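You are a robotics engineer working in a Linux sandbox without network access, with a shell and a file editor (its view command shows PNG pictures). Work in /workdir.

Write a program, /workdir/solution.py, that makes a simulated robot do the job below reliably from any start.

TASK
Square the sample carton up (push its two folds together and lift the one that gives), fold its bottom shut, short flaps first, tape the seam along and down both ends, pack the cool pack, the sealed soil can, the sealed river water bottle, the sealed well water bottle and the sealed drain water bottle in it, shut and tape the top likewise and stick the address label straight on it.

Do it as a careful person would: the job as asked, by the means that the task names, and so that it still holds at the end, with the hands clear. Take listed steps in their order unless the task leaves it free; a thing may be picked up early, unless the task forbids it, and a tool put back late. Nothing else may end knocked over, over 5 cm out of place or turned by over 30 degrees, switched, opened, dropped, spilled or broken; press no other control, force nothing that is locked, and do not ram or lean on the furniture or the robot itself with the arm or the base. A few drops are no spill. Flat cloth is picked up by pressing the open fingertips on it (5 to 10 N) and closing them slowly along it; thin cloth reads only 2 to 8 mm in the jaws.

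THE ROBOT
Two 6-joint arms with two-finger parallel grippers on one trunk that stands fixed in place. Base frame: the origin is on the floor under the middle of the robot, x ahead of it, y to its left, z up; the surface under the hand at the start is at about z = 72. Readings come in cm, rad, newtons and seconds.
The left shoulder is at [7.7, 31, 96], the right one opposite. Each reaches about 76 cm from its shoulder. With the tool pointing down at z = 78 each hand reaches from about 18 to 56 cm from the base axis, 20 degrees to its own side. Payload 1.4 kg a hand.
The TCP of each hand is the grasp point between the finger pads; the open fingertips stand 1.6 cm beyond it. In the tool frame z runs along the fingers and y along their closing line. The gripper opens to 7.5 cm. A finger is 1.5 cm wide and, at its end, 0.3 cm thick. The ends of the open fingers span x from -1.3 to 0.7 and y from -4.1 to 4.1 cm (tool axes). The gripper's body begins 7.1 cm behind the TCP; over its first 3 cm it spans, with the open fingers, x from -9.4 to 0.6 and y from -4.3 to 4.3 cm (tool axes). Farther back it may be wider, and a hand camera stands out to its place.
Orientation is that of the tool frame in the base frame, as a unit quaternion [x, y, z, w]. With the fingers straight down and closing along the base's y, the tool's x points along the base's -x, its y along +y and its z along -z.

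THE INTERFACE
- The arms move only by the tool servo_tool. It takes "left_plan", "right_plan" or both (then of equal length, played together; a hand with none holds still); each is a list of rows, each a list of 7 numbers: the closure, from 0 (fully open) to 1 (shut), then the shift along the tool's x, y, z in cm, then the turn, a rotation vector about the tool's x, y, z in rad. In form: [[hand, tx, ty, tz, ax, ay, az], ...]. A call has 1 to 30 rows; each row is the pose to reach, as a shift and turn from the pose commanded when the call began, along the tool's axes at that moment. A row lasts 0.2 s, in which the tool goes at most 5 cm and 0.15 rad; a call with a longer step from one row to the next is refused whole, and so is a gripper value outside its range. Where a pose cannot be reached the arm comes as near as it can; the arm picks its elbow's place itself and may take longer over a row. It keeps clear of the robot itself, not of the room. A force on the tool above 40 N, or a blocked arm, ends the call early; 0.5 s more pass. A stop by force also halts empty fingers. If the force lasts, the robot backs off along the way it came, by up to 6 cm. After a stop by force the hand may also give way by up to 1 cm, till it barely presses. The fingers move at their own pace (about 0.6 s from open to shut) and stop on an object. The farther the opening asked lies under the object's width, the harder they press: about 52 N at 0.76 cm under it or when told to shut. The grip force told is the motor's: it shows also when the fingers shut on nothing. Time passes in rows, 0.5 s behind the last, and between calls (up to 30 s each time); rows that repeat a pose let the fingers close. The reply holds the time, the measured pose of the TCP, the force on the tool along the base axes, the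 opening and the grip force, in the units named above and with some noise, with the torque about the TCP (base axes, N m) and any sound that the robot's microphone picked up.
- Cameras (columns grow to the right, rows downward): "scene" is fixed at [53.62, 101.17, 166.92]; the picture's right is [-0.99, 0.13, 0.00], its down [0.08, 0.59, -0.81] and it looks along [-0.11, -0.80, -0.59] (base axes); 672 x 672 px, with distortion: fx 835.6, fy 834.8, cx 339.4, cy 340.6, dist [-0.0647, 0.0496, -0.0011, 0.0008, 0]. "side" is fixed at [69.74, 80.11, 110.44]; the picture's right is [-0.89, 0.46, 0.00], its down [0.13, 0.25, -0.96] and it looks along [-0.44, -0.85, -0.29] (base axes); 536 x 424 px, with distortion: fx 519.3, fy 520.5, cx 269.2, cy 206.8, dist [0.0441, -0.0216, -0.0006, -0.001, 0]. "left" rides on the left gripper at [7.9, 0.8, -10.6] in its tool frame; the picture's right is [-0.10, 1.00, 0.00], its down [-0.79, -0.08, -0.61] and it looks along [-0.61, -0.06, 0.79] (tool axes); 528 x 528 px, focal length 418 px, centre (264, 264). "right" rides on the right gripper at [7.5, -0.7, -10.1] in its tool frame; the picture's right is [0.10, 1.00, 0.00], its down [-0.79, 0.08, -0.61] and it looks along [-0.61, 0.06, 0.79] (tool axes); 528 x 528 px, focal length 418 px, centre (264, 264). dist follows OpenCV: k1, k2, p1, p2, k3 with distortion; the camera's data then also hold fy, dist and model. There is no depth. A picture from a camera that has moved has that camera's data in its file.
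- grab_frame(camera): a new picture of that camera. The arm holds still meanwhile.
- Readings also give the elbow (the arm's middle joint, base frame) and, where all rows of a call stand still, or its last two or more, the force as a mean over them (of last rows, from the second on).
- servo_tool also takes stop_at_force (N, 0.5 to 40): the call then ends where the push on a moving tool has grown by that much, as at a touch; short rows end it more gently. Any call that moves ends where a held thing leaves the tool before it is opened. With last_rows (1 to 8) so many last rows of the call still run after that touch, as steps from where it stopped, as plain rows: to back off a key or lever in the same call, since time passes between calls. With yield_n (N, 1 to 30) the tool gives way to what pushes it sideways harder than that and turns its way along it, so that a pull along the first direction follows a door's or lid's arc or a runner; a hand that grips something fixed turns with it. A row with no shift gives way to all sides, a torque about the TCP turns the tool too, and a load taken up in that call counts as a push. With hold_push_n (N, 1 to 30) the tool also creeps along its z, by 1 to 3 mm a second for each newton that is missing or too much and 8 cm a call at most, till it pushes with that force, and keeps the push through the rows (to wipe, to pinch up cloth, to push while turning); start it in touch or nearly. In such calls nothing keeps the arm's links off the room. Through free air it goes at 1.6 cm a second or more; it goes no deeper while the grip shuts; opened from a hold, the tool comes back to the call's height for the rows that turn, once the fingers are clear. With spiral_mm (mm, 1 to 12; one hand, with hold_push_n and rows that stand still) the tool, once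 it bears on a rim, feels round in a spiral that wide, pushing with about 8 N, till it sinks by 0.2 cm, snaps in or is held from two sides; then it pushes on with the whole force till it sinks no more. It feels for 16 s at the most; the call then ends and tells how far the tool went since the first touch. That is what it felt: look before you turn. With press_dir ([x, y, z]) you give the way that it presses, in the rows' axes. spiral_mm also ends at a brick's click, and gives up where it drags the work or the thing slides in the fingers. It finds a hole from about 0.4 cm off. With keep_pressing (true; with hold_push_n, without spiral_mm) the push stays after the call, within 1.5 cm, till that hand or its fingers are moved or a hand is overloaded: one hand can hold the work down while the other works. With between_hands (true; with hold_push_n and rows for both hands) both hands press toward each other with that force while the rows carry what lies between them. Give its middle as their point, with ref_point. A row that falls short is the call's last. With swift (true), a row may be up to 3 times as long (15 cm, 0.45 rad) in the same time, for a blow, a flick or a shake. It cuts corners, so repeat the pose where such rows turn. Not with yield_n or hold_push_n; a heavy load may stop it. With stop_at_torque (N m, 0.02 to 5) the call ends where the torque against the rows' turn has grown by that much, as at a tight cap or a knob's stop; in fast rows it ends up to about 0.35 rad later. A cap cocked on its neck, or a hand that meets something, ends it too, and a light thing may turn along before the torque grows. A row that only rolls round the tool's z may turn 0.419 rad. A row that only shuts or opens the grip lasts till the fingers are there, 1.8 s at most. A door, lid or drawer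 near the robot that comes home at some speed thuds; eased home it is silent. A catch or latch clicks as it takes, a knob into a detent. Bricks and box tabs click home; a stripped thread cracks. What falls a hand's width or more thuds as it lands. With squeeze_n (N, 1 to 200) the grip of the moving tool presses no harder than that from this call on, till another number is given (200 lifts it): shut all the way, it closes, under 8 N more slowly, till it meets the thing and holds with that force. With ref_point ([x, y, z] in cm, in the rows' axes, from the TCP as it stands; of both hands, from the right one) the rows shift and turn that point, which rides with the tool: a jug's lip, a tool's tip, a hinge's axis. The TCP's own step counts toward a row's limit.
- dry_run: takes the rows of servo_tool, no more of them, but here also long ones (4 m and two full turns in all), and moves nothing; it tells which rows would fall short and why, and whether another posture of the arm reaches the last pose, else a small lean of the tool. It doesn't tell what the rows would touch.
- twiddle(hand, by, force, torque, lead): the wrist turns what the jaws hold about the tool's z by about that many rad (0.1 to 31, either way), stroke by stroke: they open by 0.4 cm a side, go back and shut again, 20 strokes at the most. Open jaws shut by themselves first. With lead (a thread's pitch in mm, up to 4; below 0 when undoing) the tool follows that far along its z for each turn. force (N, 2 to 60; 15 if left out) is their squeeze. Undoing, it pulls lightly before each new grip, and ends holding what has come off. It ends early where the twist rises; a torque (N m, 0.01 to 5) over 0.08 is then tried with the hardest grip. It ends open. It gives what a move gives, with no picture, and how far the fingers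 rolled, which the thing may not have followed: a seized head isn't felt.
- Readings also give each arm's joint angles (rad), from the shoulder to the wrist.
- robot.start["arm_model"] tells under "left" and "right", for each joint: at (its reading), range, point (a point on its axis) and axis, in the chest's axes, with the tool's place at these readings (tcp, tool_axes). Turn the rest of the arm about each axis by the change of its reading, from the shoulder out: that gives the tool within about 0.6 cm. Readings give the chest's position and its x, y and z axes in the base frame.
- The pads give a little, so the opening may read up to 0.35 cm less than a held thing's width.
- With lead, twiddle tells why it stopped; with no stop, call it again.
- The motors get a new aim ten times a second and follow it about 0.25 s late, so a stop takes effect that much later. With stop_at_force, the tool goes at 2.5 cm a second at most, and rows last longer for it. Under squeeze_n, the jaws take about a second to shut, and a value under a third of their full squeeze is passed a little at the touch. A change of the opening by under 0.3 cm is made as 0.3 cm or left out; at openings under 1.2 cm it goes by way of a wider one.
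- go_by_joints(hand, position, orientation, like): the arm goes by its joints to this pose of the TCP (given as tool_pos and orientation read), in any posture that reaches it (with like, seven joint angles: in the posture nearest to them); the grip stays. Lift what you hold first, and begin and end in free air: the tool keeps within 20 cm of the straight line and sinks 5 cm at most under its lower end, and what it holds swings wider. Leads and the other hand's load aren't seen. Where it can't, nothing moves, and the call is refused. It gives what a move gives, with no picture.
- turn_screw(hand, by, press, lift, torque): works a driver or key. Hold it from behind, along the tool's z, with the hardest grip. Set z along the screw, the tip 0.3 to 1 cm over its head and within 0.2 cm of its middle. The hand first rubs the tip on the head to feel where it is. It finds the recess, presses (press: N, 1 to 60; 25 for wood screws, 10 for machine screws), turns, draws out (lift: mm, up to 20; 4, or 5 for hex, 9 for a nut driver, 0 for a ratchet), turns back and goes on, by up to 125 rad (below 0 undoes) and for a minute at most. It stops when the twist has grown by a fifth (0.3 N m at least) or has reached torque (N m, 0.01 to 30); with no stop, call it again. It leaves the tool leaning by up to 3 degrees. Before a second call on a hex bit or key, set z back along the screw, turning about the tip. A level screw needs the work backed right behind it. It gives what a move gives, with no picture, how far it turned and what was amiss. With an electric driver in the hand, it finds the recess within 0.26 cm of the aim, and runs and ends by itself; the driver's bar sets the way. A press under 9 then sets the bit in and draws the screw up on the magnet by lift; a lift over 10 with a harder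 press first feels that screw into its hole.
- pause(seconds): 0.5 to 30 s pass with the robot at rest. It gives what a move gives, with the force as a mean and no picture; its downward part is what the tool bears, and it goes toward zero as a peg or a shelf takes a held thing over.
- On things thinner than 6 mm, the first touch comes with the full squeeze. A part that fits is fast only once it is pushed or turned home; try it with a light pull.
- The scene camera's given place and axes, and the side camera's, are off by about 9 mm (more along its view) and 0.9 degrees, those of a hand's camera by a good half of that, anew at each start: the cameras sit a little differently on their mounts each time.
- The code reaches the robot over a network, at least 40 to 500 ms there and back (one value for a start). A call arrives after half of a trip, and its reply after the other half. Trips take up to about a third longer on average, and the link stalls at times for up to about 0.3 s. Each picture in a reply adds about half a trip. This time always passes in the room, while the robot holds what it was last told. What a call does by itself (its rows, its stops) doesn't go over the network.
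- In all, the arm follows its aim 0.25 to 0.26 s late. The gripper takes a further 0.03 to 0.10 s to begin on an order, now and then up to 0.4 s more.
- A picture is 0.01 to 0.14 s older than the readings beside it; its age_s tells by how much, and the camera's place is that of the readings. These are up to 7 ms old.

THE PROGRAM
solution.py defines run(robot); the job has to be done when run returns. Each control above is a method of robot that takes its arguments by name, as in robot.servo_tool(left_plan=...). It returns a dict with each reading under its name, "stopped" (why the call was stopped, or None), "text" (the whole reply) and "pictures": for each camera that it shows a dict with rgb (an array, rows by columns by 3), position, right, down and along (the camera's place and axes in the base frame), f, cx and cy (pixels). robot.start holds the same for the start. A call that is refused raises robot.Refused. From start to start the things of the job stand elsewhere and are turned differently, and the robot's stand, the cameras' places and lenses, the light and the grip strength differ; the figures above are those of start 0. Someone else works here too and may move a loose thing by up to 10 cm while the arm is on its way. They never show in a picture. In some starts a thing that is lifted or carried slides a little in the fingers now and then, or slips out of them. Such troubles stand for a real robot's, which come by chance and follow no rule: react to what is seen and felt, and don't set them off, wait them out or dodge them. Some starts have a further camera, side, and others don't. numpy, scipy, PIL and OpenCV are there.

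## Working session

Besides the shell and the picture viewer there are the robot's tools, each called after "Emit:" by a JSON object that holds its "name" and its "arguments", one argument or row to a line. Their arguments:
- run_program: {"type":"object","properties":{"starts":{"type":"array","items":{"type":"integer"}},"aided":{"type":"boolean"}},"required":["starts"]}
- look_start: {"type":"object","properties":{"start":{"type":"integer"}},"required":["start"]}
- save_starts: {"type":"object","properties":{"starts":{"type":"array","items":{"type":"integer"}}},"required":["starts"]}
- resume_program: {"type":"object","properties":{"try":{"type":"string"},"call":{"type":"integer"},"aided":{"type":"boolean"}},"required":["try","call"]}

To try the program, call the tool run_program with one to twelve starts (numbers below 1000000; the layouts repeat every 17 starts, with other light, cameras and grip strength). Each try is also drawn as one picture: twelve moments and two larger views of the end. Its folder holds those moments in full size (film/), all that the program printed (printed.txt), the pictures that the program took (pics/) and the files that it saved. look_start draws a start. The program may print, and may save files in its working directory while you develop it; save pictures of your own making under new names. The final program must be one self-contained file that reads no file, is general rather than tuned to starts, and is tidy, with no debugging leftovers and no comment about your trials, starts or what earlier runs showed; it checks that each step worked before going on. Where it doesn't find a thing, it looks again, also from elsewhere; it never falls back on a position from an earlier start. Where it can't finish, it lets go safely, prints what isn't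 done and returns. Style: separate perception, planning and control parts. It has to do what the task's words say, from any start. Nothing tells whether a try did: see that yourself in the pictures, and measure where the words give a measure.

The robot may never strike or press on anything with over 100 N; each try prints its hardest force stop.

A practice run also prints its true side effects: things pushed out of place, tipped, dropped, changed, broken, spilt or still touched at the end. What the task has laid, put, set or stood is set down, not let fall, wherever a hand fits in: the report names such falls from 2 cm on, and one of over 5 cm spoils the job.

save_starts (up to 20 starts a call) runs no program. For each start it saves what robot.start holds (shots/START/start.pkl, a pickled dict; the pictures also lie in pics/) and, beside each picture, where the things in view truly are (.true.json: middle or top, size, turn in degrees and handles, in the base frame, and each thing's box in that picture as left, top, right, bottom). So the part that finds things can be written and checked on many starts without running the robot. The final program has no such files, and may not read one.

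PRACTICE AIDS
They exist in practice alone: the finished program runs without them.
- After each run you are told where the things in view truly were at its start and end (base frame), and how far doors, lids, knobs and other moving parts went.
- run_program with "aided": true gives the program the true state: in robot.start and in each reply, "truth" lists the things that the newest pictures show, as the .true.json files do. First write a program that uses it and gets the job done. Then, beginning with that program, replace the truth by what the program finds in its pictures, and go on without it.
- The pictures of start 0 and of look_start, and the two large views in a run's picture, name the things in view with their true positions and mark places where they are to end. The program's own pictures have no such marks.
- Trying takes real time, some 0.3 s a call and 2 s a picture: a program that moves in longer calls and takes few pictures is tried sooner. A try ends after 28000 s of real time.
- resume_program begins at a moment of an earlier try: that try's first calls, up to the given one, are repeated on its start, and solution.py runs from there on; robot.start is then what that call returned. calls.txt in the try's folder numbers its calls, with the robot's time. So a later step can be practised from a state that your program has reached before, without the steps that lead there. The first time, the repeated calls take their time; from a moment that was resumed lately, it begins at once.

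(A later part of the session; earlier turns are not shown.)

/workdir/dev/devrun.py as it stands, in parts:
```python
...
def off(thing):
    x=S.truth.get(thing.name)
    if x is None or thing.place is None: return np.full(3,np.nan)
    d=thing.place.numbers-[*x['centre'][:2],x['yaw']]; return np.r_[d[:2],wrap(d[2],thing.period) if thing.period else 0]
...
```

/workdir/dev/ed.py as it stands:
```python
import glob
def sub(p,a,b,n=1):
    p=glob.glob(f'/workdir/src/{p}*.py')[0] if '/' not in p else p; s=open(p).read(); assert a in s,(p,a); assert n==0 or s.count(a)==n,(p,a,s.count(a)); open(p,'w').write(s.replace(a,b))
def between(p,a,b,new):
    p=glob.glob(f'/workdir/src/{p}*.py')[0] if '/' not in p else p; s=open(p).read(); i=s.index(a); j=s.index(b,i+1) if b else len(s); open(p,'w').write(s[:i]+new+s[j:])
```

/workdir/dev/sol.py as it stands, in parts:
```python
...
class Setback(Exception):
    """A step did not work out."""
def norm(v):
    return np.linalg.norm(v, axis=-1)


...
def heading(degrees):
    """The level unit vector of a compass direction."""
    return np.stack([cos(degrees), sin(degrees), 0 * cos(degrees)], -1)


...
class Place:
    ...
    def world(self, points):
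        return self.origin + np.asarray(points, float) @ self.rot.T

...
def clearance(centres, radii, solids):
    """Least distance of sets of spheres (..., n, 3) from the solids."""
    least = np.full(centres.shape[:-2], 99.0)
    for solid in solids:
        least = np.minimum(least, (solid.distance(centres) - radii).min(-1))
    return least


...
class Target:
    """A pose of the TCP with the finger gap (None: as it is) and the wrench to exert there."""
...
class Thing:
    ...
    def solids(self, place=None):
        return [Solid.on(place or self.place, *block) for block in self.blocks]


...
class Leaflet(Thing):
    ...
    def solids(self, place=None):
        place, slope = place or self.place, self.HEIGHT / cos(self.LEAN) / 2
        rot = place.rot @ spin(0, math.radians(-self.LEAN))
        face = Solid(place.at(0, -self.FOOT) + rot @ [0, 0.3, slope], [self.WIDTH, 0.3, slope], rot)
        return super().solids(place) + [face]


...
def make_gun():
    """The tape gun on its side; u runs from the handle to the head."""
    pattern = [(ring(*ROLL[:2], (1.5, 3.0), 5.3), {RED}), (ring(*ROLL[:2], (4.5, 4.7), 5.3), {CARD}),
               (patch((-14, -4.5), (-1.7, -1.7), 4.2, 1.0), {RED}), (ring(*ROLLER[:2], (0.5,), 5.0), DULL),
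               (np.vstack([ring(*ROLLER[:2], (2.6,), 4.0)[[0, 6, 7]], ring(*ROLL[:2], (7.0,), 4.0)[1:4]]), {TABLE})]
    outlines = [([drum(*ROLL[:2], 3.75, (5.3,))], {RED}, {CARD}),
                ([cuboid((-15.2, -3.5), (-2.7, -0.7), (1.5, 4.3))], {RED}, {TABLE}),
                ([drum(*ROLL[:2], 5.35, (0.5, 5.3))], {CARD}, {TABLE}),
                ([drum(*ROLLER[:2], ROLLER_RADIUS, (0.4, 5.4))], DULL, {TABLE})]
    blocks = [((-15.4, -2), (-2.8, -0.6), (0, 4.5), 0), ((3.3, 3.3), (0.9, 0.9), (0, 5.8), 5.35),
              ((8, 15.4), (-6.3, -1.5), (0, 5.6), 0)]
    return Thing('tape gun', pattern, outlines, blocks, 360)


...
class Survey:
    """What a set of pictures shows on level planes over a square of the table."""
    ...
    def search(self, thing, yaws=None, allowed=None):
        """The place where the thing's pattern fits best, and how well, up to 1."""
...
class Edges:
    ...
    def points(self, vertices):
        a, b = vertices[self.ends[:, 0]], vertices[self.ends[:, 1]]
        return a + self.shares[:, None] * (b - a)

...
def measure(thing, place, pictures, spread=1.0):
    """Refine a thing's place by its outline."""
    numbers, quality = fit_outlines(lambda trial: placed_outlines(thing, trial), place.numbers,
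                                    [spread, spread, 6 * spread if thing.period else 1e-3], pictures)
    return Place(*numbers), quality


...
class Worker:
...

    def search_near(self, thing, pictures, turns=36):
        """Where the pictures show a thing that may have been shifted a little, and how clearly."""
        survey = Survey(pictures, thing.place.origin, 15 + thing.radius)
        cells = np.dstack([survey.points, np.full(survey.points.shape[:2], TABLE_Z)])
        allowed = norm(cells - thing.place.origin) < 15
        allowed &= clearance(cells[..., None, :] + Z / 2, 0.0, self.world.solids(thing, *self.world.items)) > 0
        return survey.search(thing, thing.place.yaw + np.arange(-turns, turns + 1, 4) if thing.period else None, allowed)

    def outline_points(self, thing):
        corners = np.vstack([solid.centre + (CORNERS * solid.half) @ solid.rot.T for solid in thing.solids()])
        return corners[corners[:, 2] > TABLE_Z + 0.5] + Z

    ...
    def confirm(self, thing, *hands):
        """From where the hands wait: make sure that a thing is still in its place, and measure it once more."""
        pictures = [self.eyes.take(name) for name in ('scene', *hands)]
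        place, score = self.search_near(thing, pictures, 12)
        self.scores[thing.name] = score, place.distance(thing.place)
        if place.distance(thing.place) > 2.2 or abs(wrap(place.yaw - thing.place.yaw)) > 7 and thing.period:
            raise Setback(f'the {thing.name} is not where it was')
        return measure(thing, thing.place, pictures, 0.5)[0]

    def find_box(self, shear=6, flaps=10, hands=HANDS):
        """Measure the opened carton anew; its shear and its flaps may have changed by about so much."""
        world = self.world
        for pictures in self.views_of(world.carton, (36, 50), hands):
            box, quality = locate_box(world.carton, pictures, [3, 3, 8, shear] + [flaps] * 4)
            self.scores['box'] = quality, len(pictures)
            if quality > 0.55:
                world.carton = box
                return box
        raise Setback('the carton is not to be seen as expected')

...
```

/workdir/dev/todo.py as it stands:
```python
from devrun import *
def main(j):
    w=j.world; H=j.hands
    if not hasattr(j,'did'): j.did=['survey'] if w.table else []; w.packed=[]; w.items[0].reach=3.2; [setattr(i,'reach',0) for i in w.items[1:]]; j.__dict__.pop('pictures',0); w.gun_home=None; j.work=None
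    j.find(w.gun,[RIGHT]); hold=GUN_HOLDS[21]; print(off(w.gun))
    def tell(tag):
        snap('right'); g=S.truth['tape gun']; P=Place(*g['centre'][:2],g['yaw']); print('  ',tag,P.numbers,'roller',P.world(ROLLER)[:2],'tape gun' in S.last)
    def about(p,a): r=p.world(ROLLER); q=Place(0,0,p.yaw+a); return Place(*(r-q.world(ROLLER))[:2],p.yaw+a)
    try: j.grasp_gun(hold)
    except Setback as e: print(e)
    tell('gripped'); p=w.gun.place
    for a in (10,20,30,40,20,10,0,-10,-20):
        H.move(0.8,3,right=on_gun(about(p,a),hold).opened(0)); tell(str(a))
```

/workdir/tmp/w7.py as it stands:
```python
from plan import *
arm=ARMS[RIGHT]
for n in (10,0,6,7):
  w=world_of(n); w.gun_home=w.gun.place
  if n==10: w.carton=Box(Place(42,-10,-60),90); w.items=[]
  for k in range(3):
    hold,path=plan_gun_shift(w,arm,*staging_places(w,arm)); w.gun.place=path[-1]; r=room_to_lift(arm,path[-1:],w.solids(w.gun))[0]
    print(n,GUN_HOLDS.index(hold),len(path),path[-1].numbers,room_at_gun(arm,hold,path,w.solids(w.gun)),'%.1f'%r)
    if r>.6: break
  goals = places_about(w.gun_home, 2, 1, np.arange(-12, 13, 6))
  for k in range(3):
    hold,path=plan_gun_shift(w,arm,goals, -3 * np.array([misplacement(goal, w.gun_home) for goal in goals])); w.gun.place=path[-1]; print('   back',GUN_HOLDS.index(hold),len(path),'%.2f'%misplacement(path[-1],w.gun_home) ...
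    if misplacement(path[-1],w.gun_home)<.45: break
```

View /workdir/tmp/z.png

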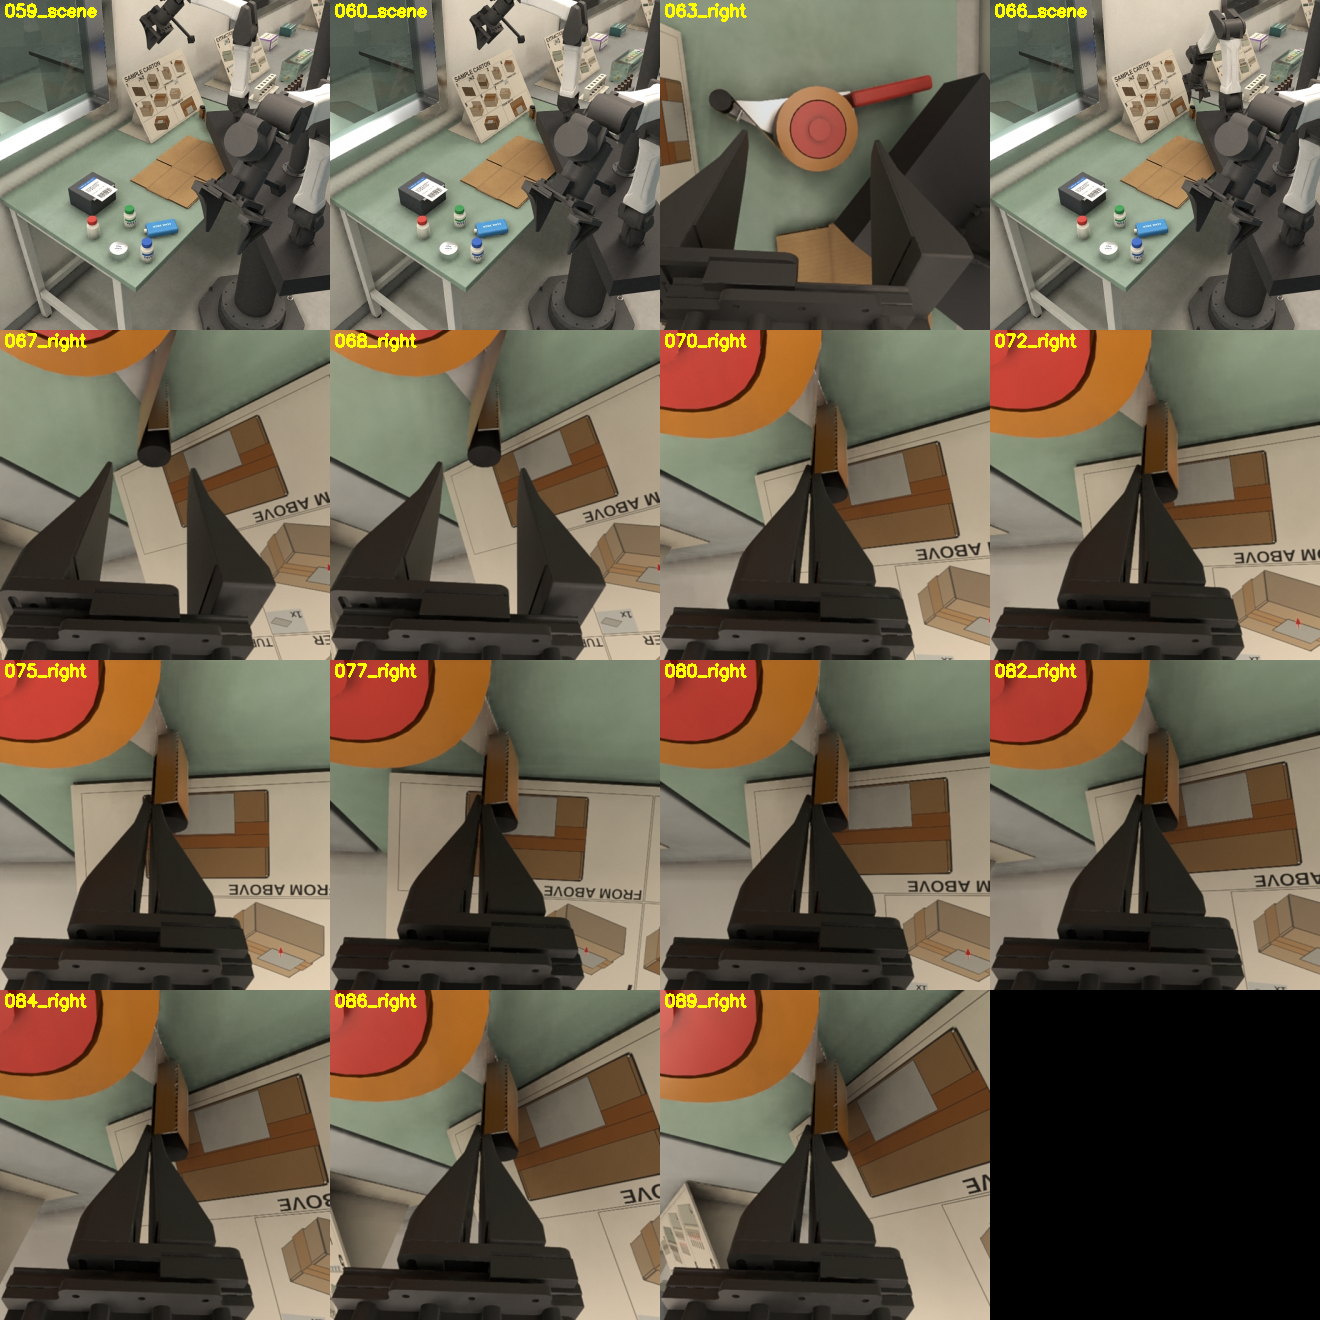

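```bash
cd /workdir; sed -n 76,423p src/d_perception.py
```

```text
        self.classes[(cover > 0) & among(self.classes, only)] = HIDDEN


def among(classes, wanted):
    return np.isin(np.arange(HIDDEN + 1), list(wanted))[classes]


BEAM_BALLS = patch((-6, 13.7), (-41.3, 41.3), 82.4, 3.0)


class Eyes:
    """Takes pictures and knows where the cameras truly are."""

    def __init__(self, hands):
        self.hands = hands
        self.told_mounts, self.reference = {}, {}
        self.mount_errors = {name: np.zeros(6) for name in (*HANDS, 'scene')}
        for hand in HANDS:
            pos, rot = hands.read_pose(hand)
            eye, axes = camera_pose(hands.reading['pictures'][hand])
            self.told_mounts[hand] = (eye - pos) @ rot, rot.T @ axes
        self.told_mounts['scene'] = camera_pose(hands.reading['pictures']['scene'])

    def mount(self, name):
        """A hand camera's pose in its tool frame, or the scene camera's in the base frame."""
        (pos, rot), error = self.told_mounts[name], self.mount_errors[name]
        return pos + error[:3], rot @ from_rotvec(error[3:])

    def aim_cameras(self, pictures):
        """Give the pictures their cameras' true poses."""
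        for name in self.told_mounts:
            own = [picture for picture in pictures if picture.name == name]
            pos, rot = (np.array([part] * len(own)) for part in self.mount(name))
            if own and name in HANDS:
                arm, (q, wrench, drag) = self.hands.arms[name], np.stack([picture.posture for picture in own], 1)
                origin, axes = arm.pose(q + arm.bending(q, wrench, drag))
                pos, rot = origin + apply(axes, pos), axes @ rot
            for picture, pose in zip(own, zip(pos, rot)):
                picture.pos, picture.rot = pose

    def take(self, name):
        data = self.hands.call('grab_frame', camera=name)['pictures'][name]
        colours = log_colours(data['rgb'])
        reference = table_colour(colours)
        if reference is not None:
            self.reference.setdefault(name, []).append(reference)
        reference = np.median(self.reference.get(name, [[-0.08, -0.14, 5.05]]), 0)
        posture = None
        if name in HANDS:
            (eye, axes), (offset, tilt) = camera_pose(data), self.told_mounts[name]
            joints = self.hands.arms[name].solve(eye - axes @ tilt.T @ offset, axes @ tilt.T)[0]
            posture = np.array([joints, self.hands.wrench(name), self.hands.drag[name]])
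        picture = Picture(name, data, classify(colours - reference), posture)
        self.aim_cameras([picture])
        self.hide_robot(picture)
        return picture

    def hide_robot(self, picture):
        picture.hide(BEAM_BALLS, np.full(len(BEAM_BALLS), 5.0), DULL)
        for hand in HANDS:
            centres, radii = (part[:len(RADII)] for part in self.hands.spheres(hand))
            picture.hide(centres, radii + (0.7 if hand == picture.name else 2.5), DULL)
            if hand != picture.name:
                picture.hide(centres[len(HAND):], radii[len(HAND):] + 1, {PALE})


# ---- searching by pattern

class Survey:
    """What a set of pictures shows on level planes over a square of the table."""

    CELL = 0.4

    def __init__(self, pictures, middle, reach):
        self.pictures, self.planes = pictures, {}
        self.corner, self.size = np.asarray(middle[:2]) - reach, int(2 * reach / self.CELL) + 1
        self.points = self.CELL * np.stack(np.indices((self.size, self.size)), -1) + self.corner

    def votes(self, height, wanted):
        """From -1 to 1 for each cell: whether the pictures that see it show these classes there."""
        if height not in self.planes:
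            points = np.dstack([self.points, np.full(self.points.shape[:2], TABLE_Z + height)])
            self.planes[height] = np.array([picture.classes_at(points) for picture in self.pictures], np.uint8)
        classes = self.planes[height]
        seen = (classes != HIDDEN).sum(0)
        return ((2 * among(classes, wanted).sum(0) - seen) / np.maximum(seen, 1)).astype(np.float32)

    def search(self, thing, yaws=None, allowed=None):
        """The place where the thing's pattern fits best, and how well, up to 1."""
        if yaws is None:
            yaws = np.arange(0, thing.period, 6) if thing.period else [0]
        pad = int(34 / self.CELL)
        maps = [np.pad(self.votes(points[0, 2], wanted), pad) for points, wanted in thing.pattern]
        best = None, -1.0
        for yaw in yaws:
            score = np.zeros((self.size, self.size), np.float32)
            for (points, _), votes in zip(thing.pattern, maps):
                shifts = pad + np.rint(points @ spin(2, math.radians(yaw)).T / self.CELL).astype(int)
                score += sum(votes[i:i + self.size, j:j + self.size] for i, j, _ in shifts) / len(points)
            score = cv2.blur(score, (3, 3)) / len(maps)
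            if allowed is not None:
                score[~allowed] = -1
            cell = np.unravel_index(score.argmax(), score.shape)
            if score[cell] > best[1]:
                best = Place(*self.points[cell], yaw), float(score[cell])
        return best


# ---- measuring by outline

class Edges:
    """Points on a model's outline, each matched to an edge in a picture."""

    SPACING = 5

    def __init__(self, picture, pieces, inside, outside, reach):
        """pieces: convex sets of points, base frame; reach: how far (cm) to look for the edges."""
        self.picture = picture
        vertices = np.vstack(pieces)
        self.ends, self.shares, self.normals = self.trace(pieces)
        self.expected = len(self.shares)
        pixels = picture.project(self.points(vertices))
        span = int(np.clip(reach * picture.focal[0] / max(picture.depth(vertices.mean(0)), 8), 3, 90))
        steps = np.arange(-span - 6, span + 4)
        classes = picture.sample(pixels[:, None] + steps[:, None] * self.normals[:, None])
        within, beyond = among(classes, inside), among(classes, outside)

        def window(mask, shift):
            return mask[:, 6 + shift:7 + shift + 2 * span]

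        found = (window(beyond, 0) & window(beyond, 1) & window(beyond, 2) & ~window(beyond, -1)
                 & (sum(window(within, -k).astype(int) for k in range(1, 7)) >= 3))
        gaps = sum((~window(within, -k)).astype(int) for k in (1, 2))
        nearest = np.where(found, np.abs(steps[6:-3] - 0.5), 1e3).argmin(1)
        rows = np.arange(len(nearest))
        good = found[rows, nearest]
        offsets = steps[6:-3][nearest] - 0.5 - 0.5 * gaps[rows, nearest]
        self.visible = int((classes[:, span + 2:span + 11] != HIDDEN).all(1).sum())
        self.pixels = (pixels + offsets[:, None] * self.normals)[good]
        self.ends, self.shares, self.normals = self.ends[good], self.shares[good], self.normals[good]

    def trace(self, pieces):
        """Sample the outline of the pieces: vertex pairs, shares between them, outward normals."""
        cover = np.zeros(self.picture.classes.shape, np.uint8)
        ends, shares, normals, pixels, first = [], [], [], [], 0
        for piece in pieces:
            if self.picture.depth(piece).min() > 2:
                flat = self.picture.project(piece)
                hull = cv2.convexHull(flat.astype(np.float32), returnPoints=False)[:, 0]
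                cv2.fillConvexPoly(cover, np.rint(flat[hull] * 8).astype(np.int32), 1, shift=3)
                walked = np.r_[0, np.cumsum(norm(flat[np.roll(hull, -1)] - flat[hull]))]
                marks = (np.arange(max(12, int(walked[-1] / self.SPACING))) + 0.5)
                side, share = np.divmod(np.interp(marks * walked[-1] / len(marks), walked, range(len(walked))), 1)
                a, b = hull[side.astype(int) % len(hull)], np.roll(hull, -1)[side.astype(int) % len(hull)]
                along = unit(flat[b] - flat[a] + 1e-9)
                ends.append(first + np.c_[a, b])
                shares.append(share)
                normals.append(np.c_[along[:, 1], -along[:, 0]])
                pixels.append(flat[a] + share[:, None] * (flat[b] - flat[a]))
            first += len(piece)
        if not ends:
            return np.zeros((0, 2), int), np.zeros(0), np.zeros((0, 2))
        ends, shares, normals, pixels = (np.concatenate(part) for part in (ends, shares, normals, pixels))
        x, y = np.rint(pixels + 2 * normals).astype(int).T
        free = (x >= 0) & (x < cover.shape[1]) & (y >= 0) & (y < cover.shape[0])
        free[free] = cover[y[free], x[free]] == 0
        return ends[free], shares[free], normals[free]

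    def points(self, vertices):
        a, b = vertices[self.ends[:, 0]], vertices[self.ends[:, 1]]
        return a + self.shares[:, None] * (b - a)

    def errors(self, vertices):
        """How far (pixels) the model's outline lies off the matched edges."""
        return ((self.picture.project(self.points(vertices)) - self.pixels) * self.normals).sum(-1)


def fit_outlines(shape, start, spread, pictures, reaches=(1.2, 0.6, 0.4)):
    """Fit a model to the edges in the pictures.

    shape(numbers) gives the outlines as a Thing has them, in the base frame; `spread` tells how far
    each number may lie off `start`. Returns the numbers and the share of the outline that fits.
    """
    start, spread = np.array(start, float), np.array(spread, float)
    steps, quality = np.zeros(len(start)), 0.0
    for reach in reaches:
        matches = [[Edges(picture, *outline, reach) for picture in pictures]
                   for outline in shape(start + steps * spread)]

        def errors(trial):
            outlines = shape(start + trial * spread)
            return np.concatenate([edges.errors(np.vstack(outline[0])) for outline, row in zip(outlines, matches)
                                   for edges in row])

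        steps = least_squares(lambda trial: np.r_[errors(trial), 2 * trial], steps, loss='cauchy',
                              f_scale=max(1.5, 3 * reach), max_nfev=12).x
        visible = sum(edges.visible for row in matches for edges in row)
        quality = (np.abs(errors(steps)) < 3).sum() / max(visible, 10)
    return start + steps * spread, quality


def placed_outlines(thing, numbers):
    place = Place(*numbers)
    return [([place.world(piece) for piece in pieces], *classes) for pieces, *classes in thing.outlines]


def measure(thing, place, pictures, spread=1.0):
    """Refine a thing's place by its outline."""
    numbers, quality = fit_outlines(lambda trial: placed_outlines(thing, trial), place.numbers,
                                    [spread, spread, 6 * spread if thing.period else 1e-3], pictures)
    return Place(*numbers), quality


def silhouette(picture, pieces, scale):
    cover = np.zeros(np.array(picture.classes.shape) // scale, np.uint8)
    for flat, depths in zip(picture.project(pieces), picture.depth(pieces)):
        if depths.min() > 2:
            hull = cv2.convexHull(np.rint((flat + 0.5) * 8 / scale - 4).astype(np.int32))
            cv2.fillConvexPoly(cover, hull, 1, shift=3)
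    return cover


def locate_box(box, pictures, spread, scale=3):
    """The box whose silhouette and outline fit the pictures, and the share of the outline that does.

    spread: how far each of the box's numbers may have changed.
    """
    start, spread = box.numbers, np.array(spread, float)
    votes = [np.select([picture.classes == CARD, among(picture.classes, {DARK, HIDDEN})], [1.0, 0.0], -1.0)
             * (scale * max(10, picture.depth(box.place.at(0, 0, 10))) / picture.focal[0]) ** 2 for picture in pictures]
    votes = [cv2.resize(vote, tuple(np.array(vote.shape[::-1]) // scale), interpolation=cv2.INTER_AREA) for vote in votes]

    def area(steps):
        pieces = np.array(box.like(start + steps * spread).pieces())
        return sum((vote * silhouette(picture, pieces, scale)).sum()
                   for picture, vote in zip(pictures, votes)) - 2 * steps @ steps

    steps = np.zeros(len(start))
    best, moves = area(steps), np.eye(len(start))[spread > 0]
    for size in (1, 0.5, 0.25, 0.12):
        for _ in range(8):
            before = best
            for move in np.vstack([moves, -moves]) * size:
                trial = area(steps + move)
                if trial > best:
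                    best, steps = trial, steps + move
            if best == before:
                break
    numbers, quality = fit_outlines(lambda trial: [(box.like(trial).pieces(), {CARD}, SEEN - {CARD, DARK})],
                                    start + steps * spread, spread / 2, pictures)
    return box.like(numbers), quality


def find_table(survey):
    """The rectangle of the table top, with u pointing away from the robot."""
    green = cv2.morphologyEx((survey.votes(0.0, {TABLE}) > 0.3).astype(np.uint8), cv2.MORPH_OPEN, np.ones((5, 5)))
    _, labels = cv2.connectedComponents(green)
    areas = np.bincount(labels[norm(survey.points) < 80]) * survey.CELL ** 2
    top = survey.points[np.isin(labels, 1 + np.flatnonzero(areas[1:] > 60))]
    if not len(top):
        raise Setback('no table in sight')
    centre, sizes, angle = cv2.minAreaRect(top.astype(np.float32))
    return Table(Place(*centre, wrap(angle + (90 if sizes[0] > sizes[1] else 0), 180)), np.sort(sizes) / 2)


# ---- calibration

OFFSET_SPREAD = np.radians([1.0, 1.0, 1.3, 2.4, 2.2, 2.4])
MOUNT_SPREAD = np.r_[[0.45] * 3, np.radians([0.35] * 3)]
FINGER_ENDS = np.array([[0.5, -4.0, 1.6], [0.5, 4.0, 1.6]])       # open, as the hand's camera sees them


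def finger_ends(pictures):
    """The pixels of the open fingers' ends, which alone stay put in all pictures of a hand."""
    still = np.all([among(picture.classes, DULL | {HIDDEN}) for picture in pictures], 0).astype(np.uint8)
    _, labels = cv2.connectedComponents(cv2.morphologyEx(still, cv2.MORPH_OPEN, np.ones((3, 3))))
    ends = []
    for columns in (slice(60, 250), slice(280, 470)):
        y, x = np.nonzero(labels[150:300, columns] == labels[-20, labels.shape[1] // 2])
        ends.append([columns.start + x[y < y.min() + 4].mean(), 150 + y.min()] if len(y) else [np.nan] * 2)
    return np.array(ends)


def sight(thing, picture):
    """Where one uncalibrated picture shows a thing whose place is roughly known, or None."""
    yaws = thing.place.yaw + np.arange(-12, 13, 3) if thing.period else None
    survey = Survey([picture], thing.place.origin, 6 + thing.radius)
    place, score = survey.search(thing, yaws, norm(survey.points - thing.place.origin[:2]) < 6)
    if score < (0.3 if thing.period else 0.55):
        return None
    place, quality = measure(thing, place, [picture])
    return place if quality > 0.6 else None


def consensus(thing, surveys):
    """The place on which most of the single pictures' surveys agree, or None."""
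    finds = [(place, score) for place, score in (survey.search(thing) for survey in surveys) if score > 0.5]
    groups = [[(other, score) for other, score in finds if other.distance(place) < 6] for place, _ in finds]
    if not groups:
        return None
    group = max(groups, key=lambda members: sum(score ** 2 for _, score in members))
    return Place(*np.median([place.origin[:2] for place, _ in group], 0))


def calibrate(eyes, pictures, sightings):
    """Find the joints' offsets, the cameras' mounts and the things' places that explain the sightings.

    sightings: (thing, picture, the place where that picture alone shows the thing).
    """
    arms = eyes.hands.arms
    things = list(dict.fromkeys(thing for thing, _, _ in sightings))
    own = {hand: [picture for picture in pictures if picture.name == hand] for hand in HANDS}
    fingers = {hand: (own[hand][0], finger_ends(own[hand])) for hand in HANDS}
    starts = np.array([thing.place.numbers for thing in things])
    spread = np.concatenate([OFFSET_SPREAD] * 2 + [MOUNT_SPREAD] * 2 + [2 * MOUNT_SPREAD]
                            + [[10, 10, 20]] * len(things))
    matches = [(thing, Edges(picture, *placed_outlines(thing, place.numbers)[0], 0.6))
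               for thing, picture, place in sightings]

    def adopt(steps):
        parts = (steps * spread)[:30].reshape(5, 6)
        arms[LEFT].offset, arms[RIGHT].offset = parts[:2]
        eyes.mount_errors = dict(zip((*HANDS, 'scene'), parts[2:]))
        eyes.aim_cameras(pictures)
        for thing, numbers in zip(things, starts + (steps * spread)[30:].reshape(-1, 3)):
            thing.place = Place(*numbers)

    def errors(steps):
        adopt(steps)
        vertices = {thing: thing.place.world(np.vstack(thing.outlines[0][0])) for thing in things}
        parts = [edges.errors(vertices[thing]) for thing, edges in matches]
        for hand, (picture, pixels) in fingers.items():
            pos, rot = eyes.mount(hand)
            seen = (FINGER_ENDS - pos) @ rot
            parts.append(np.nan_to_num(seen[:, :2] / seen[:, 2:] * picture.focal + picture.centre - pixels).ravel())
        return parts

    # The errors along one outline go together, so a long outline counts as a few points. An outline
    # that stays far off, as when its thing was moved meanwhile, loses its weight.
    steps = np.zeros(len(spread))
    for tolerance in (60, 12, 4, 2.5):
        weights = np.concatenate([np.full(len(part), (len(part) + 1) ** -0.3 / (1 + (part / tolerance) ** 2).mean())
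                                  for part in errors(steps) if len(part)])
        steps = least_squares(lambda trial: np.r_[weights * np.concatenate(errors(trial)), trial], steps,
                              max_nfev=3).x
    return float(np.median(np.abs(np.concatenate(errors(steps)))))
```

```bash
cd /workdir/dev; python3 - <<'EOF'
from ed import *
between('j_','    def search_near','    def outline_points','''    def search_near(self, thing, pictures, reach=15, turns=36):
        """Where the pictures show a thing that may have been shifted a little, and how clearly."""
        survey = Survey(pictures, thing.place.origin, reach + thing.radius)
        cells = np.dstack([survey.points, np.full(survey.points.shape[:2], TABLE_Z)])
        allowed = norm(cells - thing.place.origin) < reach
        allowed &= clearance(cells[..., None, :] + Z / 2, 0.0, self.world.solids(thing, *self.world.items)) > 0
        return survey.search(thing, thing.place.yaw + np.arange(-turns, turns + 1, 4) if thing.period else None, allowed)

''')
between('j_','''        place, score = self.search_near(thing, pictures, 12)''','    def find_box','''        (_, anywhere), (_, here) = self.search_near(thing, pictures, 12, 20), self.search_near(thing, pictures, 2, 4)
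        self.scores[thing.name] = anywhere, here
        if anywhere > max(here + 0.15, 0.3):
            raise Setback(f'the {thing.name} is not where it was')
        return measure(thing, thing.place, pictures, 0.7)[0]

''')
sub('b_things',"ROLLER_RADIUS, (0.4, 5.4))], DULL, {TABLE})]","ROLLER_RADIUS, (0.4, 5.4))], DULL, {TABLE, PALE})]")
sub('./todo.py',"    tell('gripped');","    print(off(w.gun),j.scores['tape gun']); tell('gripped');")
sub('./todo.py',"except Setback as e: print(e)","except Setback as e: print(e,j.scores); return")
EOF
./build
```

```text
(no output)
```

Emit:
{"name": "resume_program", "arguments": {
  "try": "054_start0",
  "call": 43,
  "aided": true
}}

```text
start 0: the program ran to its end; ended at 146 s after 27 calls; force stops 0; side effects: pk gun was pushed out of place; pk gun is still touched; picture: runs/074_start0/film.png
truly, at the start (base frame, cm): sample carton middle [33.1, -17.5, 72.2], turned -135.0 degrees; cool pack middle [42.3, 8.6, 73.2], turned 6.0 degrees; sample carton inside top [29.9, -14.4, 80.3], turned -135.0 degrees; sealed soil can middle [56.1, 17.0, 73.6], turned 168.0 degrees; sealed river water bottle middle [47.8, 19.6, 75.8], turned -160.0 degrees; sealed well water bottle middle [51.8, 4.6, 75.8], turned -162.0 degrees; sealed drain water bottle middle [63.6, 8.0, 75.8], turned 31.0 degrees; address label middle [61.7, -6.6, 79.5], turned -135.0 degrees; sample carton left top flap middle [41.8, -21.2, 72.8], turned to 0.0 degrees (shut 90.0, open 0.0); sample carton front top flap middle [39.5, -24.0, 72.2], turned to 0.0 degrees (shut 90.0, open 0.0); sample carton left wall middle [35.6, -15.1, 72.8], turned to 2.0 degrees (shut 90.0, open 0.0); sample carton back top flap middle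 [28.2, -35.3, 73.1], turned to 0.0 degrees (shut 90.0, open 0.0); sample carton left bottom flap middle [29.4, -8.9, 72.8], turned to 0.0 degrees (shut 90.0, open 0.0); sample carton back wall middle [21.8, -28.8, 73.1], turned to 178.0 degrees (shut 90.0, open 0.0); sample carton front bottom flap middle [26.6, -11.1, 72.2], turned to 0.0 degrees (shut 90.0, open 0.0); sample carton back bottom flap middle [15.3, -22.4, 73.1], turned to 0.0 degrees (shut 90.0, open 0.0)
truly, at the end (base frame, cm): sample carton middle [33.1, -17.5, 72.2], turned -135.0 degrees; cool pack middle [42.3, 8.6, 73.2], turned 6.0 degrees; sample carton inside top [29.9, -14.4, 80.3], turned -135.0 degrees; sealed soil can middle [56.1, 17.0, 73.6], turned 168.0 degrees; sealed river water bottle middle [47.8, 19.6, 75.8], turned -160.0 degrees; sealed well water bottle middle [51.8, 4.6, 75.8], turned -162.0 degrees; sealed drain water bottle middle [63.6, 8.0, 75.8], turned 31.0 degrees; address label middle [61.7, -6.6, 79.5], turned -135.0 degrees; red tape gun middle [10.9, -48.6, 74.9], turned -61.0 degrees; carton leaflet middle [31.6, -64.1, 85.3], turned -135.0 degrees; sample carton back top flap middle [28.2, -35.3, 73.1], turned to 0.0 degrees (shut 90.0, open 0.0); sample carton back wall middle [21.8, -28.8, 73.1], turned to 178.0 degrees (shut 90.0, open 0.0); sample carton back bottom flap middle [15.3, -22.4, 73.1], turned to 0.0 degrees (shut 90.0, open 0.0); collection vial middle [-28.8, -68.1, 77.3], turned -135.0 degrees; vial carrier middle [-24.6, -83.6, 75.3], turned -132.0 degrees
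truly, parts that move: sample carton left top flap turns from 90 (shut) to 0 (open) degrees: 0 at the start, 0 to 0 on the way, 0 at the end; sample carton front top flap turns from 90 (shut) to 0 (open) degrees: 0 at the start, 0 to 0 on the way, 0 at the end; sample carton left wall turns from 90 (shut) to 0 (open) degrees: 2 at the start, 2 to 2 on the way, 2 at the end; sample carton back top flap turns from 90 (shut) to 0 (open) degrees: 0 at the start, 0 to 0 on the way, 0 at the end; sample carton left bottom flap turns from 90 (shut) to 0 (open) degrees: 0 at the start, 0 to 0 on the way, 0 at the end; sample carton back wall turns from 90 (shut) to 0 (open) degrees: 178 at the start, 178 to 178 on the way, 178 at the end; sample carton front bottom flap turns from 90 (shut) to 0 (open) degrees: 0 at the start, 0 to 0 on the way, 0 at the end; sample carton back bottom flap turns from 90 (shut) to 0 (open) degrees: 0 at the start, 0 to 0 on the way, 0 at the end
```

```bash
cd /workdir; cat runs/074_start0/log.txt | cut -c1-420
```

```text
resume (np.float64(0.03354101966249348), '/workdir/runs/054_start0/state/43.pkl', 43)
#45 look_at:2136 R 12,-55,96 e-0.1,0.1,-0.0 a0 g7.5 
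[-1.1  0.1  0.3]
#47 grasp_gun:2585 R 12,-61,81 e0.1,0.1,-0.2 a0 g4.6 
#50 grasp_gun:2588 R 13,-62,75 e-0.1,0.2,0.0 a0 g4.6 
#51 grasp_gun:2590 R 13,-62,75 e-0.3,0.2,-0.1 a1 g2.3 
[-0.5 -0.9  1.2] (0.25555557012557983, 0.21666666865348816)
   gripped [  4.5 -50.9 -36. ] roller [ 13.  -63.3] True
#53 todo R 12,-62,75 e-0.2,0.3,-0.2 a1 g2.3 
   10 [  4.6 -50.8 -35. ] roller [ 13.3 -63.1] True
#55 todo R 12,-62,75 e-0.3,0.4,-0.2 a1 g2.3 
   20 [  2.5 -52.4 -26. ] roller [ 13.  -63.1] True
#57 todo R 12,-63,75 e-0.3,0.3,-0.2 a2 g2.3 
   30 [  0.7 -54.6 -16. ] roller [ 12.9 -63.4] True
#59 todo R 12,-63,75 e-0.5,0.4,-0.2 a2 g2.3 
   40 [ -0.8 -56.7  -6. ] roller [ 12.7 -63.2] True
#61 todo R 12,-62,75 e-0.2,-0.3,-0.1 a2 g2.3 
   20 [  1.8 -53.9 -21. ] roller [ 13.2 -63.7] True
#63 todo R 12,-62,75 e-0.2,-0.3,-0.1 a2 g2.3 
   10 [  3.7 -52.1 -31. ] roller [ 13.2 -63.7] True
#65 todo R 13,-62,75 e-0.3,-0.3,-0.1 a2 g2.3 
   0 [  5.9 -50.6 -41. ] roller [ 13.3 -63.7] True
#67 todo R 13,-62,75 e-0.1,-0.1,-0.1 a1 g2.3 
   -10 [  8.6 -49.4 -52. ] roller [ 13.3 -63.7] True
#69 todo R 13,-62,75 e-0.3,0.0,-0.2 a2 g2.3 
   -20 [ 10.9 -48.6 -61. ] roller [ 13.3 -63.4] True
== checkpoint 70 end t=145
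```

```bash
cd /workdir/dev; python3 - <<'EOF'
from ed import *
between('f_','HANDLE_WIDTH, BLADE_WAY','TAPE_DOWN, START_LEAN','''HANDLE_WIDTH, BLADE_WAY = 2.2, 137
# Holds for sliding the gun on the table: by the handle, or by the roller with the blade between the fingers.
GUN_HOLDS = [Target(GUN_GRIP.pos, aim(head, dip, roll), HANDLE_WIDTH + 2.2)
             for dip in (90, 75, 60) for head in (0, 180) for roll in (0, 180)] + [
    Target.tip(ROLLER + 1.7 * heading(BLADE_WAY) - 0.2 * Z, aim(BLADE_WAY, dip, 180), 2 * ROLLER_RADIUS + 2.2)
    for dip in (110, 100, 90, 80, 70)]
''')
EOF
cp todo_main.py todo.py; ./build; cd ../tmp; python3 w7.py
```

```text
10 14 4 [ 20.4 -37.2 -91.2] [0.2 0.1 2.  1.3] -4.0
10 16 5 [  23.3  -37.4 -110. ] [ 3.1  2.4  1.5  0.6 -0.4] 1.5
   back 16 5 0.40 [-0.4  2.4  3.3  1.   0.1]
0 12 5 [  2.4 -54.1 -12.5] [2.7 3.  3.2 3.4 3.7] 3.0
   back 12 5 0.00 [3.7 3.4 3.2 3.  2.7]
6 12 5 [ 26.5 -46.7 -95. ] [3.5 2.8 2.9 3.1 3.9] 2.4
   back 12 5 0.00 [3.9 3.1 2.9 2.8 3.5]
7 0 5 [ 44.  -37.8  40. ] [5.8 5.8 5.8 5.8 5.8] 3.1
   back 0 5 0.00 [5.8 5.8 5.8 5.8 5.8]
```

Emit:
{"name": "resume_program", "arguments": {
  "try": "054_start0",
  "call": 43,
  "aided": true
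}}

```text
start 0: the program ran to its end; ended at 169 s after 22 calls; force stops 0; side effects: pk cool was dropped, not set down; cool pack was let fall 8 cm into its place; picture: runs/075_start0/film.png
truly, at the start (base frame, cm): sample carton middle [33.1, -17.5, 72.2], turned -135.0 degrees; cool pack middle [42.3, 8.6, 73.2], turned 6.0 degrees; sample carton inside top [29.9, -14.4, 80.3], turned -135.0 degrees; sealed soil can middle [56.1, 17.0, 73.6], turned 168.0 degrees; sealed river water bottle middle [47.8, 19.6, 75.8], turned -160.0 degrees; sealed well water bottle middle [51.8, 4.6, 75.8], turned -162.0 degrees; sealed drain water bottle middle [63.6, 8.0, 75.8], turned 31.0 degrees; address label middle [61.7, -6.6, 79.5], turned -135.0 degrees; sample carton left top flap middle [41.8, -21.2, 72.8], turned to 0.0 degrees (shut 90.0, open 0.0); sample carton front top flap middle [39.5, -24.0, 72.2], turned to 0.0 degrees (shut 90.0, open 0.0); sample carton left wall middle [35.6, -15.1, 72.8], turned to 2.0 degrees (shut 90.0, open 0.0); sample carton back top flap middle [28.2, -35.3, 73.1], turned to 0.0 degrees (shut 90.0, open 0.0); sample carton left bottom flap middle [29.4, -8.9, 72.8], turned to 0.0 degrees (shut 90.0, open 0.0); sample carton back wall middle [21.8, -28.8, 73.1], turned to 178.0 degrees (shut 90.0, open 0.0); sample carton front bottom flap middle [26.6, -11.1, 72.2], turned to 0.0 degrees (shut 90.0, open 0.0); sample carton back bottom flap middle [15.3, -22.4, 73.1], turned to 0.0 degrees (shut 90.0, open 0.0)
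truly, at the end (base frame, cm): sample carton middle [33.1, -17.5, 72.2], turned -135.0 degrees; cool pack middle [44.9, 8.5, 73.2], turned 28.0 degrees; sample carton inside top [29.9, -14.4, 80.3], turned -135.0 degrees; sealed soil can middle [56.1, 17.0, 73.6], turned 168.0 degrees; sealed river water bottle middle [47.8, 19.6, 75.8], turned -160.0 degrees; sealed well water bottle middle [51.8, 4.6, 75.8], turned -162.0 degrees; sealed drain water bottle middle [63.6, 8.0, 75.8], turned 31.0 degrees; address label middle [61.7, -6.6, 79.5], turned -135.0 degrees; label feeder middle [63.6, -8.4, 75.7], turned -135.0 degrees; sample carton left bottom flap middle [29.4, -8.9, 72.8], turned to 0.0 degrees (shut 90.0, open 0.0); sample carton left wall middle [35.6, -15.1, 72.8], turned to 2.0 degrees (shut 90.0, open 0.0); sample carton front bottom flap middle [26.6, -11.1, 72.2], turned to 0.0 degrees (shut 90.0, open 0.0); sample carton left top flap middle [41.8, -21.2, 72.8], turned to 0.0 degrees (shut 90.0, open 0.0); sample carton front top flap middle [39.5, -24.0, 72.2], turned to 0.0 degrees (shut 90.0, open 0.0)
truly, parts that move: sample carton left top flap turns from 90 (shut) to 0 (open) degrees: 0 at the start, 0 to 0 on the way, 0 at the end; sample carton front top flap turns from 90 (shut) to 0 (open) degrees: 0 at the start, 0 to 0 on the way, 0 at the end; sample carton left wall turns from 90 (shut) to 0 (open) degrees: 2 at the start, 2 to 2 on the way, 2 at the end; sample carton back top flap turns from 90 (shut) to 0 (open) degrees: 0 at the start, 0 to 0 on the way, 0 at the end; sample carton left bottom flap turns from 90 (shut) to 0 (open) degrees: 0 at the start, 0 to 0 on the way, 0 at the end; sample carton back wall turns from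 90 (shut) to 0 (open) degrees: 178 at the start, 178 to 178 on the way, 178 at the end; sample carton front bottom flap turns from 90 (shut) to 0 (open) degrees: 0 at the start, 0 to 0 on the way, 0 at the end; sample carton back bottom flap turns from 90 (shut) to 0 (open) degrees: 0 at the start, 0 to 0 on the way, 0 at the end
ABORT   File "/workdir/dev/devrun.py", line 21, in send
    try: _send(s,rows,opt)
         ~~~~~^^^^^^^^^^^^
  File "/workdir/dev/sol.py", line 789, in send
    raise Stopped(trouble)
sol.Stopped: stopped in row 4 (right hand): the held thing left the tool; the commanded pose is now the measured one
```

```bash
cd /workdir; grep -v "^#.*e-\?0\.[0-9],-\?0\.[0-9],-\?0\.[0-9] a[0-3] g[0-9.]* $" runs/075_start0/log.txt | cut -c1-200 | tail -120
```

```text
resume (np.float64(0.03354101966249348), '/workdir/runs/054_start0/state/43.pkl', 43)
staged True [  1.1 -52.9 348. ] [  3.6 -50.7 325.2]
   off leafl[-1.  -0.2 -1. ] addre[-0.7 -0.4 -0.4] tape [-0.7 -0.   2. ] carto[-0.7 -0.3 -0.6] cool [-0.8 -0.3 -0.2] soil [-0.4 -0.5  0. ] river[-0.3 -0.4  0. ] well [-0.4 -0.4  0. ] drain[-0.6 -0.5  
== checkpoint 57 gun t=136
F [ 41.5 -14.  -75. ] W [ 44. -18. -60.]
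#58 take_item:2264 R 39,8,81 e1.5,-1.7,0.7 a2 g7.0 
#64 set_item:2286 R 65,-29,85 e-17.2,35.9,1.3 a29 g0.0 STOP stopped in row 4 (right hand): the held thing left the tool; the commanded pose is now the
ABORT   File "/workdir/dev/devrun.py", line 21, in send
    try: _send(s,rows,opt)
         ~~~~~^^^^^^^^^^^^
  File "/workdir/dev/sol.py", line 789, in send
    raise Stopped(trouble)
sol.Stopped: stopped in row 4 (right hand): the held thing left the tool; the commanded pose is now the measured one

== checkpoint 65 end t=169
```

```bash
cd /workdir; sed -n 14,40p runs/075_start0/log.txt | cut -c1-200; cat src/h_items.py; ls runs/075_start0/film runs/075_start0/pics | grep -v json
```

```text
#58 take_item:2264 R 39,8,81 e1.5,-1.7,0.7 a2 g7.0 
#59 take_item:2264 R 39,8,81 e0.2,-0.0,-0.1 a0 g7.0 
#61 take_item:2273 R 42,9,73 e-0.1,0.1,0.3 a0 g7.0 
#62 take_item:2275 R 42,9,73 e0.1,0.3,0.3 a0 g5.2 
#63 take_item:2279 R 42,9,82 e0.1,-0.2,-0.4 a1 g5.2 
#64 set_item:2286 R 65,-29,85 e-17.2,35.9,1.3 a29 g0.0 STOP stopped in row 4 (right hand): the held thing left the tool; the commanded pose is now the
ABORT   File "/workdir/dev/devrun.py", line 21, in send
    try: _send(s,rows,opt)
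         ~~~~~^^^^^^^^^^^^
  File "/workdir/dev/sol.py", line 789, in send
    raise Stopped(trouble)
sol.Stopped: stopped in row 4 (right hand): the held thing left the tool; the commanded pose is now the measured one

== checkpoint 65 end t=169


# ---- carrying the items

DIPS = np.array([90, 100, 110, 80, 72, 64, 56, 48, 40, 31, 22])
HEADS = np.arange(0, 360, 20)
GRIP_SLACK = 1.8                         # how much wider than an item the fingers open
EXTRA_CARRY = 0.6                        # the room (cm) that one more carry is worth
HOVER = 4, 5                             # how far the hand waits over an item, and back along the fingers
NO_SPHERES = np.zeros((0, 4))
SLOTS = {'cool pack': (0, 0, 0), 'soil can': (0, 0, 2.4), 'river water bottle': (-9.2, 0, 0),
         'well water bottle': (9.2, 0, 0), 'drain water bottle': (0, -5.7, 0)}


def at_item(item, foot, head, dip):
    """The open hand at an item, over this point of its foot."""
    return Target.tip(foot + (item.grip_height + PAD[2]) * Z, aim(head, dip), item.width + GRIP_SLACK, PAD)


def item_load(item, grip):
    points = item.place.world(grid((-item.reach, 0, item.reach), (0,), np.linspace(0.3, 0.8, 2) * item.height))
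    return Load(item.weight, in_hand(grip, points.mean(0)), as_spheres(in_hand(grip, points), item.width / 2))


def rate_grips(arms, hand, item, feet, heads, solids, work=(), able=True):
    """The room for a hand at an item and over it, for each foot point, heading and dip."""
    rot = aim(np.asarray(heads, float)[:, None], DIPS)
    pos = np.asarray(feet)[:, None, None] + (item.grip_height + PAD[2]) * Z - rot @ PAD
    rot, room = np.broadcast_to(rot, pos.shape + (3,)), np.where(able, 2.5, -9.0) + 0 * pos[..., 0]
    other = arms[OTHER[hand]].spheres(PARKED, FULL_GAP)[::4], RADII[::4] + 4
    for lift, back in ((0, 0), (4, 0), (8, 0), (19, 0)) if work else ((0, 0), HOVER, (9, 0)):
        able = room > -1
        poses = pos[able] + lift * Z - back * rot[able][..., 2], rot[able], item.width + (1.2 if work else GRIP_SLACK)
        room[able] = np.minimum(room[able], ease(arms[hand], *poses, solids, other=other))
        if work:
            room[able] = np.minimum(room[able], 1 + room_at_work(*poses, work))
    return room - np.abs(DIPS - 90) / 150


class Goal:
    """Where an item may be set down: foot points, headings, and each hand's room for them at each dip."""

    def __init__(self, feet, heads, rooms, in_box=False):
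        self.feet, self.heads, self.rooms, self.in_box = feet, heads, rooms, in_box


def table_goal(world, arms, item, zone, near, solids=()):
    """Spots on the table that are clear of a zone, the better the nearer to a point."""
    feet = grid(np.arange(18, 74, 2), np.arange(-50, 60, 2), [TABLE_Z])
    feet, radius = feet[world.table.inset(feet) > 3], item.width / 2 + 0.4
    points = feet[:, None, None] + heading(HEADS)[:, None] * np.unique([-item.reach, 0, item.reach])[:, None]
    solids, low = [*world.solids(item), *solids], zone[zone[:, 2] - zone[:, 3] < TABLE_Z + item.height + 1.8]
    free = (world.table.inset(points).min(-1) > radius + 1) & (clearance(points + Z, radius, solids) > 1.8)
    for index in np.flatnonzero(free.any(1)) if len(low) else ():
        free[index] &= separation(points[index, ..., :2], np.full(points.shape[2], radius), low[:, :2], low[:, 3]) > 2
    order = [index for index in norm(feet - near).argsort() if free[index].any()]
    order = order[:120:2] + order[120::6]
    detour = norm(feet[order] - near)[:, None, None] / 60
    return Goal(feet[order], HEADS, {hand: rate_grips(arms, hand, item, feet[order], HEADS, solids,
                                                      able=free[order, :, None]) - detour for hand in HANDS})


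def box_goal(world, arms, item):
    """An item's slot in the box."""
    box, (u, v, height) = world.carton, SLOTS[item.name]
    feet, heads = [box.place.at(u, v, BOARD * 2 + height)], box.place.yaw + np.arange(0, 360, 180 if item.period else 15)
    work = box.panels() + [solid for other in world.packed for solid in other.solids()]
    return Goal(feet, heads, {hand: rate_grips(arms, hand, item, feet, heads, world.solids(item, box), work, DIPS > 70)
                              for hand in HANDS}, True)


class Carry:
    """How a hand takes an item and sets it down: at the same dip, so that the item stays upright."""

    def __init__(self, item, hand, dip, shift, pick_head, foot, set_head, merit):
        self.item, self.hand, self.dip, self.shift, self.merit = item, hand, dip, shift, merit
        self.turned = pick_head - item.place.yaw
        self.foot, self.set_head, self.final = foot, set_head, True

    def pick(self):
        head = self.item.place.yaw + self.turned
        return at_item(self.item, self.item.place.origin + self.shift * heading(head), head, self.dip)

    def setting(self):
        return at_item(self.item, self.foot + self.shift * heading(self.set_head), self.set_head, self.dip)

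    def sweep(self, arms):
        """The spheres of the arm while it takes the item."""
        pick, arm = self.pick(), arms[self.hand]
        centres = arm.spheres(arm.solve(pick.pos + np.outer((0, 4), Z), pick.rot)[0], pick.gap).reshape(-1, 3)
        return np.c_[centres, np.resize(RADII, len(centres))]

    def blockers(self, world, arms):
        return [other for other in world.items
                if other is not self.item and room_for(self.sweep(arms), other.solids()) < 0.6]


def plan_carry(world, arms, item, goal, pinned):
    """The best single carry to a goal. Other items may have to give way first, but not the pinned ones."""
    best, fixed = None, world.solids(item, *(other for other in world.items if other not in pinned))
    takes = grid((0,), HEADS) if not item.period else grid(
        (0,) if goal.in_box else (0, -item.reach), item.place.yaw + np.array([0, 180]))
    for hand in HANDS if len(goal.feet) else ():
        sets = goal.rooms[hand].reshape(-1, len(DIPS))
        for shift, head in takes:
            at = [item.place.origin + shift * heading(head)], [head]
            bare, amid = (rate_grips(arms, hand, item, *at, solids)[0, 0] for solids in (fixed, world.solids(item)))
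            for dip in np.flatnonzero(np.minimum(bare, sets.max(0)) > -0.8):
                foot, turn_to = np.unravel_index(sets[:, dip].argmax(), goal.rooms[hand].shape[:2])
                carry = Carry(item, hand, DIPS[dip], shift, head, goal.feet[foot], goal.heads[turn_to], 0)
                count = len(carry.blockers(world, arms))
                rooms = np.array([(bare if count else amid)[dip], sets[:, dip].max()])
                carry.merit = 0.8 * rooms.min() + 0.1 * rooms.sum() + shift / 12 - 1.3 * EXTRA_CARRY * count
                if not best or carry.merit > best.merit:
                    best = carry
    return best


def plan_bringing(world, arms, item, goal, pinned=()):
    """The next carry that brings an item to a goal: at once, or to a spot where it can be taken better."""
    if not len(goal.feet):
        return None
    direct, ends = plan_carry(world, arms, item, goal, pinned), {hand: goal.rooms[hand].max((0, 1)) for hand in HANDS}
    if direct and direct.merit > np.max(list(ends.values())) - EXTRA_CARRY:
        return direct
    spots = table_goal(world, arms, item, NO_SPHERES, (item.place.origin + world.carton.place.at(-20, -15)) / 2)
    onward = np.max([np.minimum(spots.rooms[hand], ends[hand]) for hand in HANDS], (0, 3), initial=-9)
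    onward = np.maximum(onward, np.minimum(spots.rooms[LEFT][..., 0], 0))
    onward = np.maximum(onward, np.roll(onward, len(HEADS) // 2, 1)) if item.period else onward.max(1, keepdims=True)
    spots.rooms = {hand: np.minimum(rooms, onward[..., None]) + 0.1 * (rooms - 2) for hand, rooms in spots.rooms.items()}
    relay = plan_carry(world, arms, item, spots, pinned)
    if not relay or (direct and direct.merit > relay.merit - EXTRA_CARRY):
        return direct
    relay.final = False
    return relay

runs/075_start0/film:
00_104s.png
01_104s.png
02_105s.png
03_112s.png
04_120s.png
05_121s.png
06_129s.png
07_133s.png
08_158s.png
09_169s.png
10_169s.png
11_169s.png

runs/075_start0/pics:
059_scene.png
060_scene.png
063_right.png
066_scene.png
067_right.png
074_scene.png
076_right.png
080_right.png
086_scene.png
```

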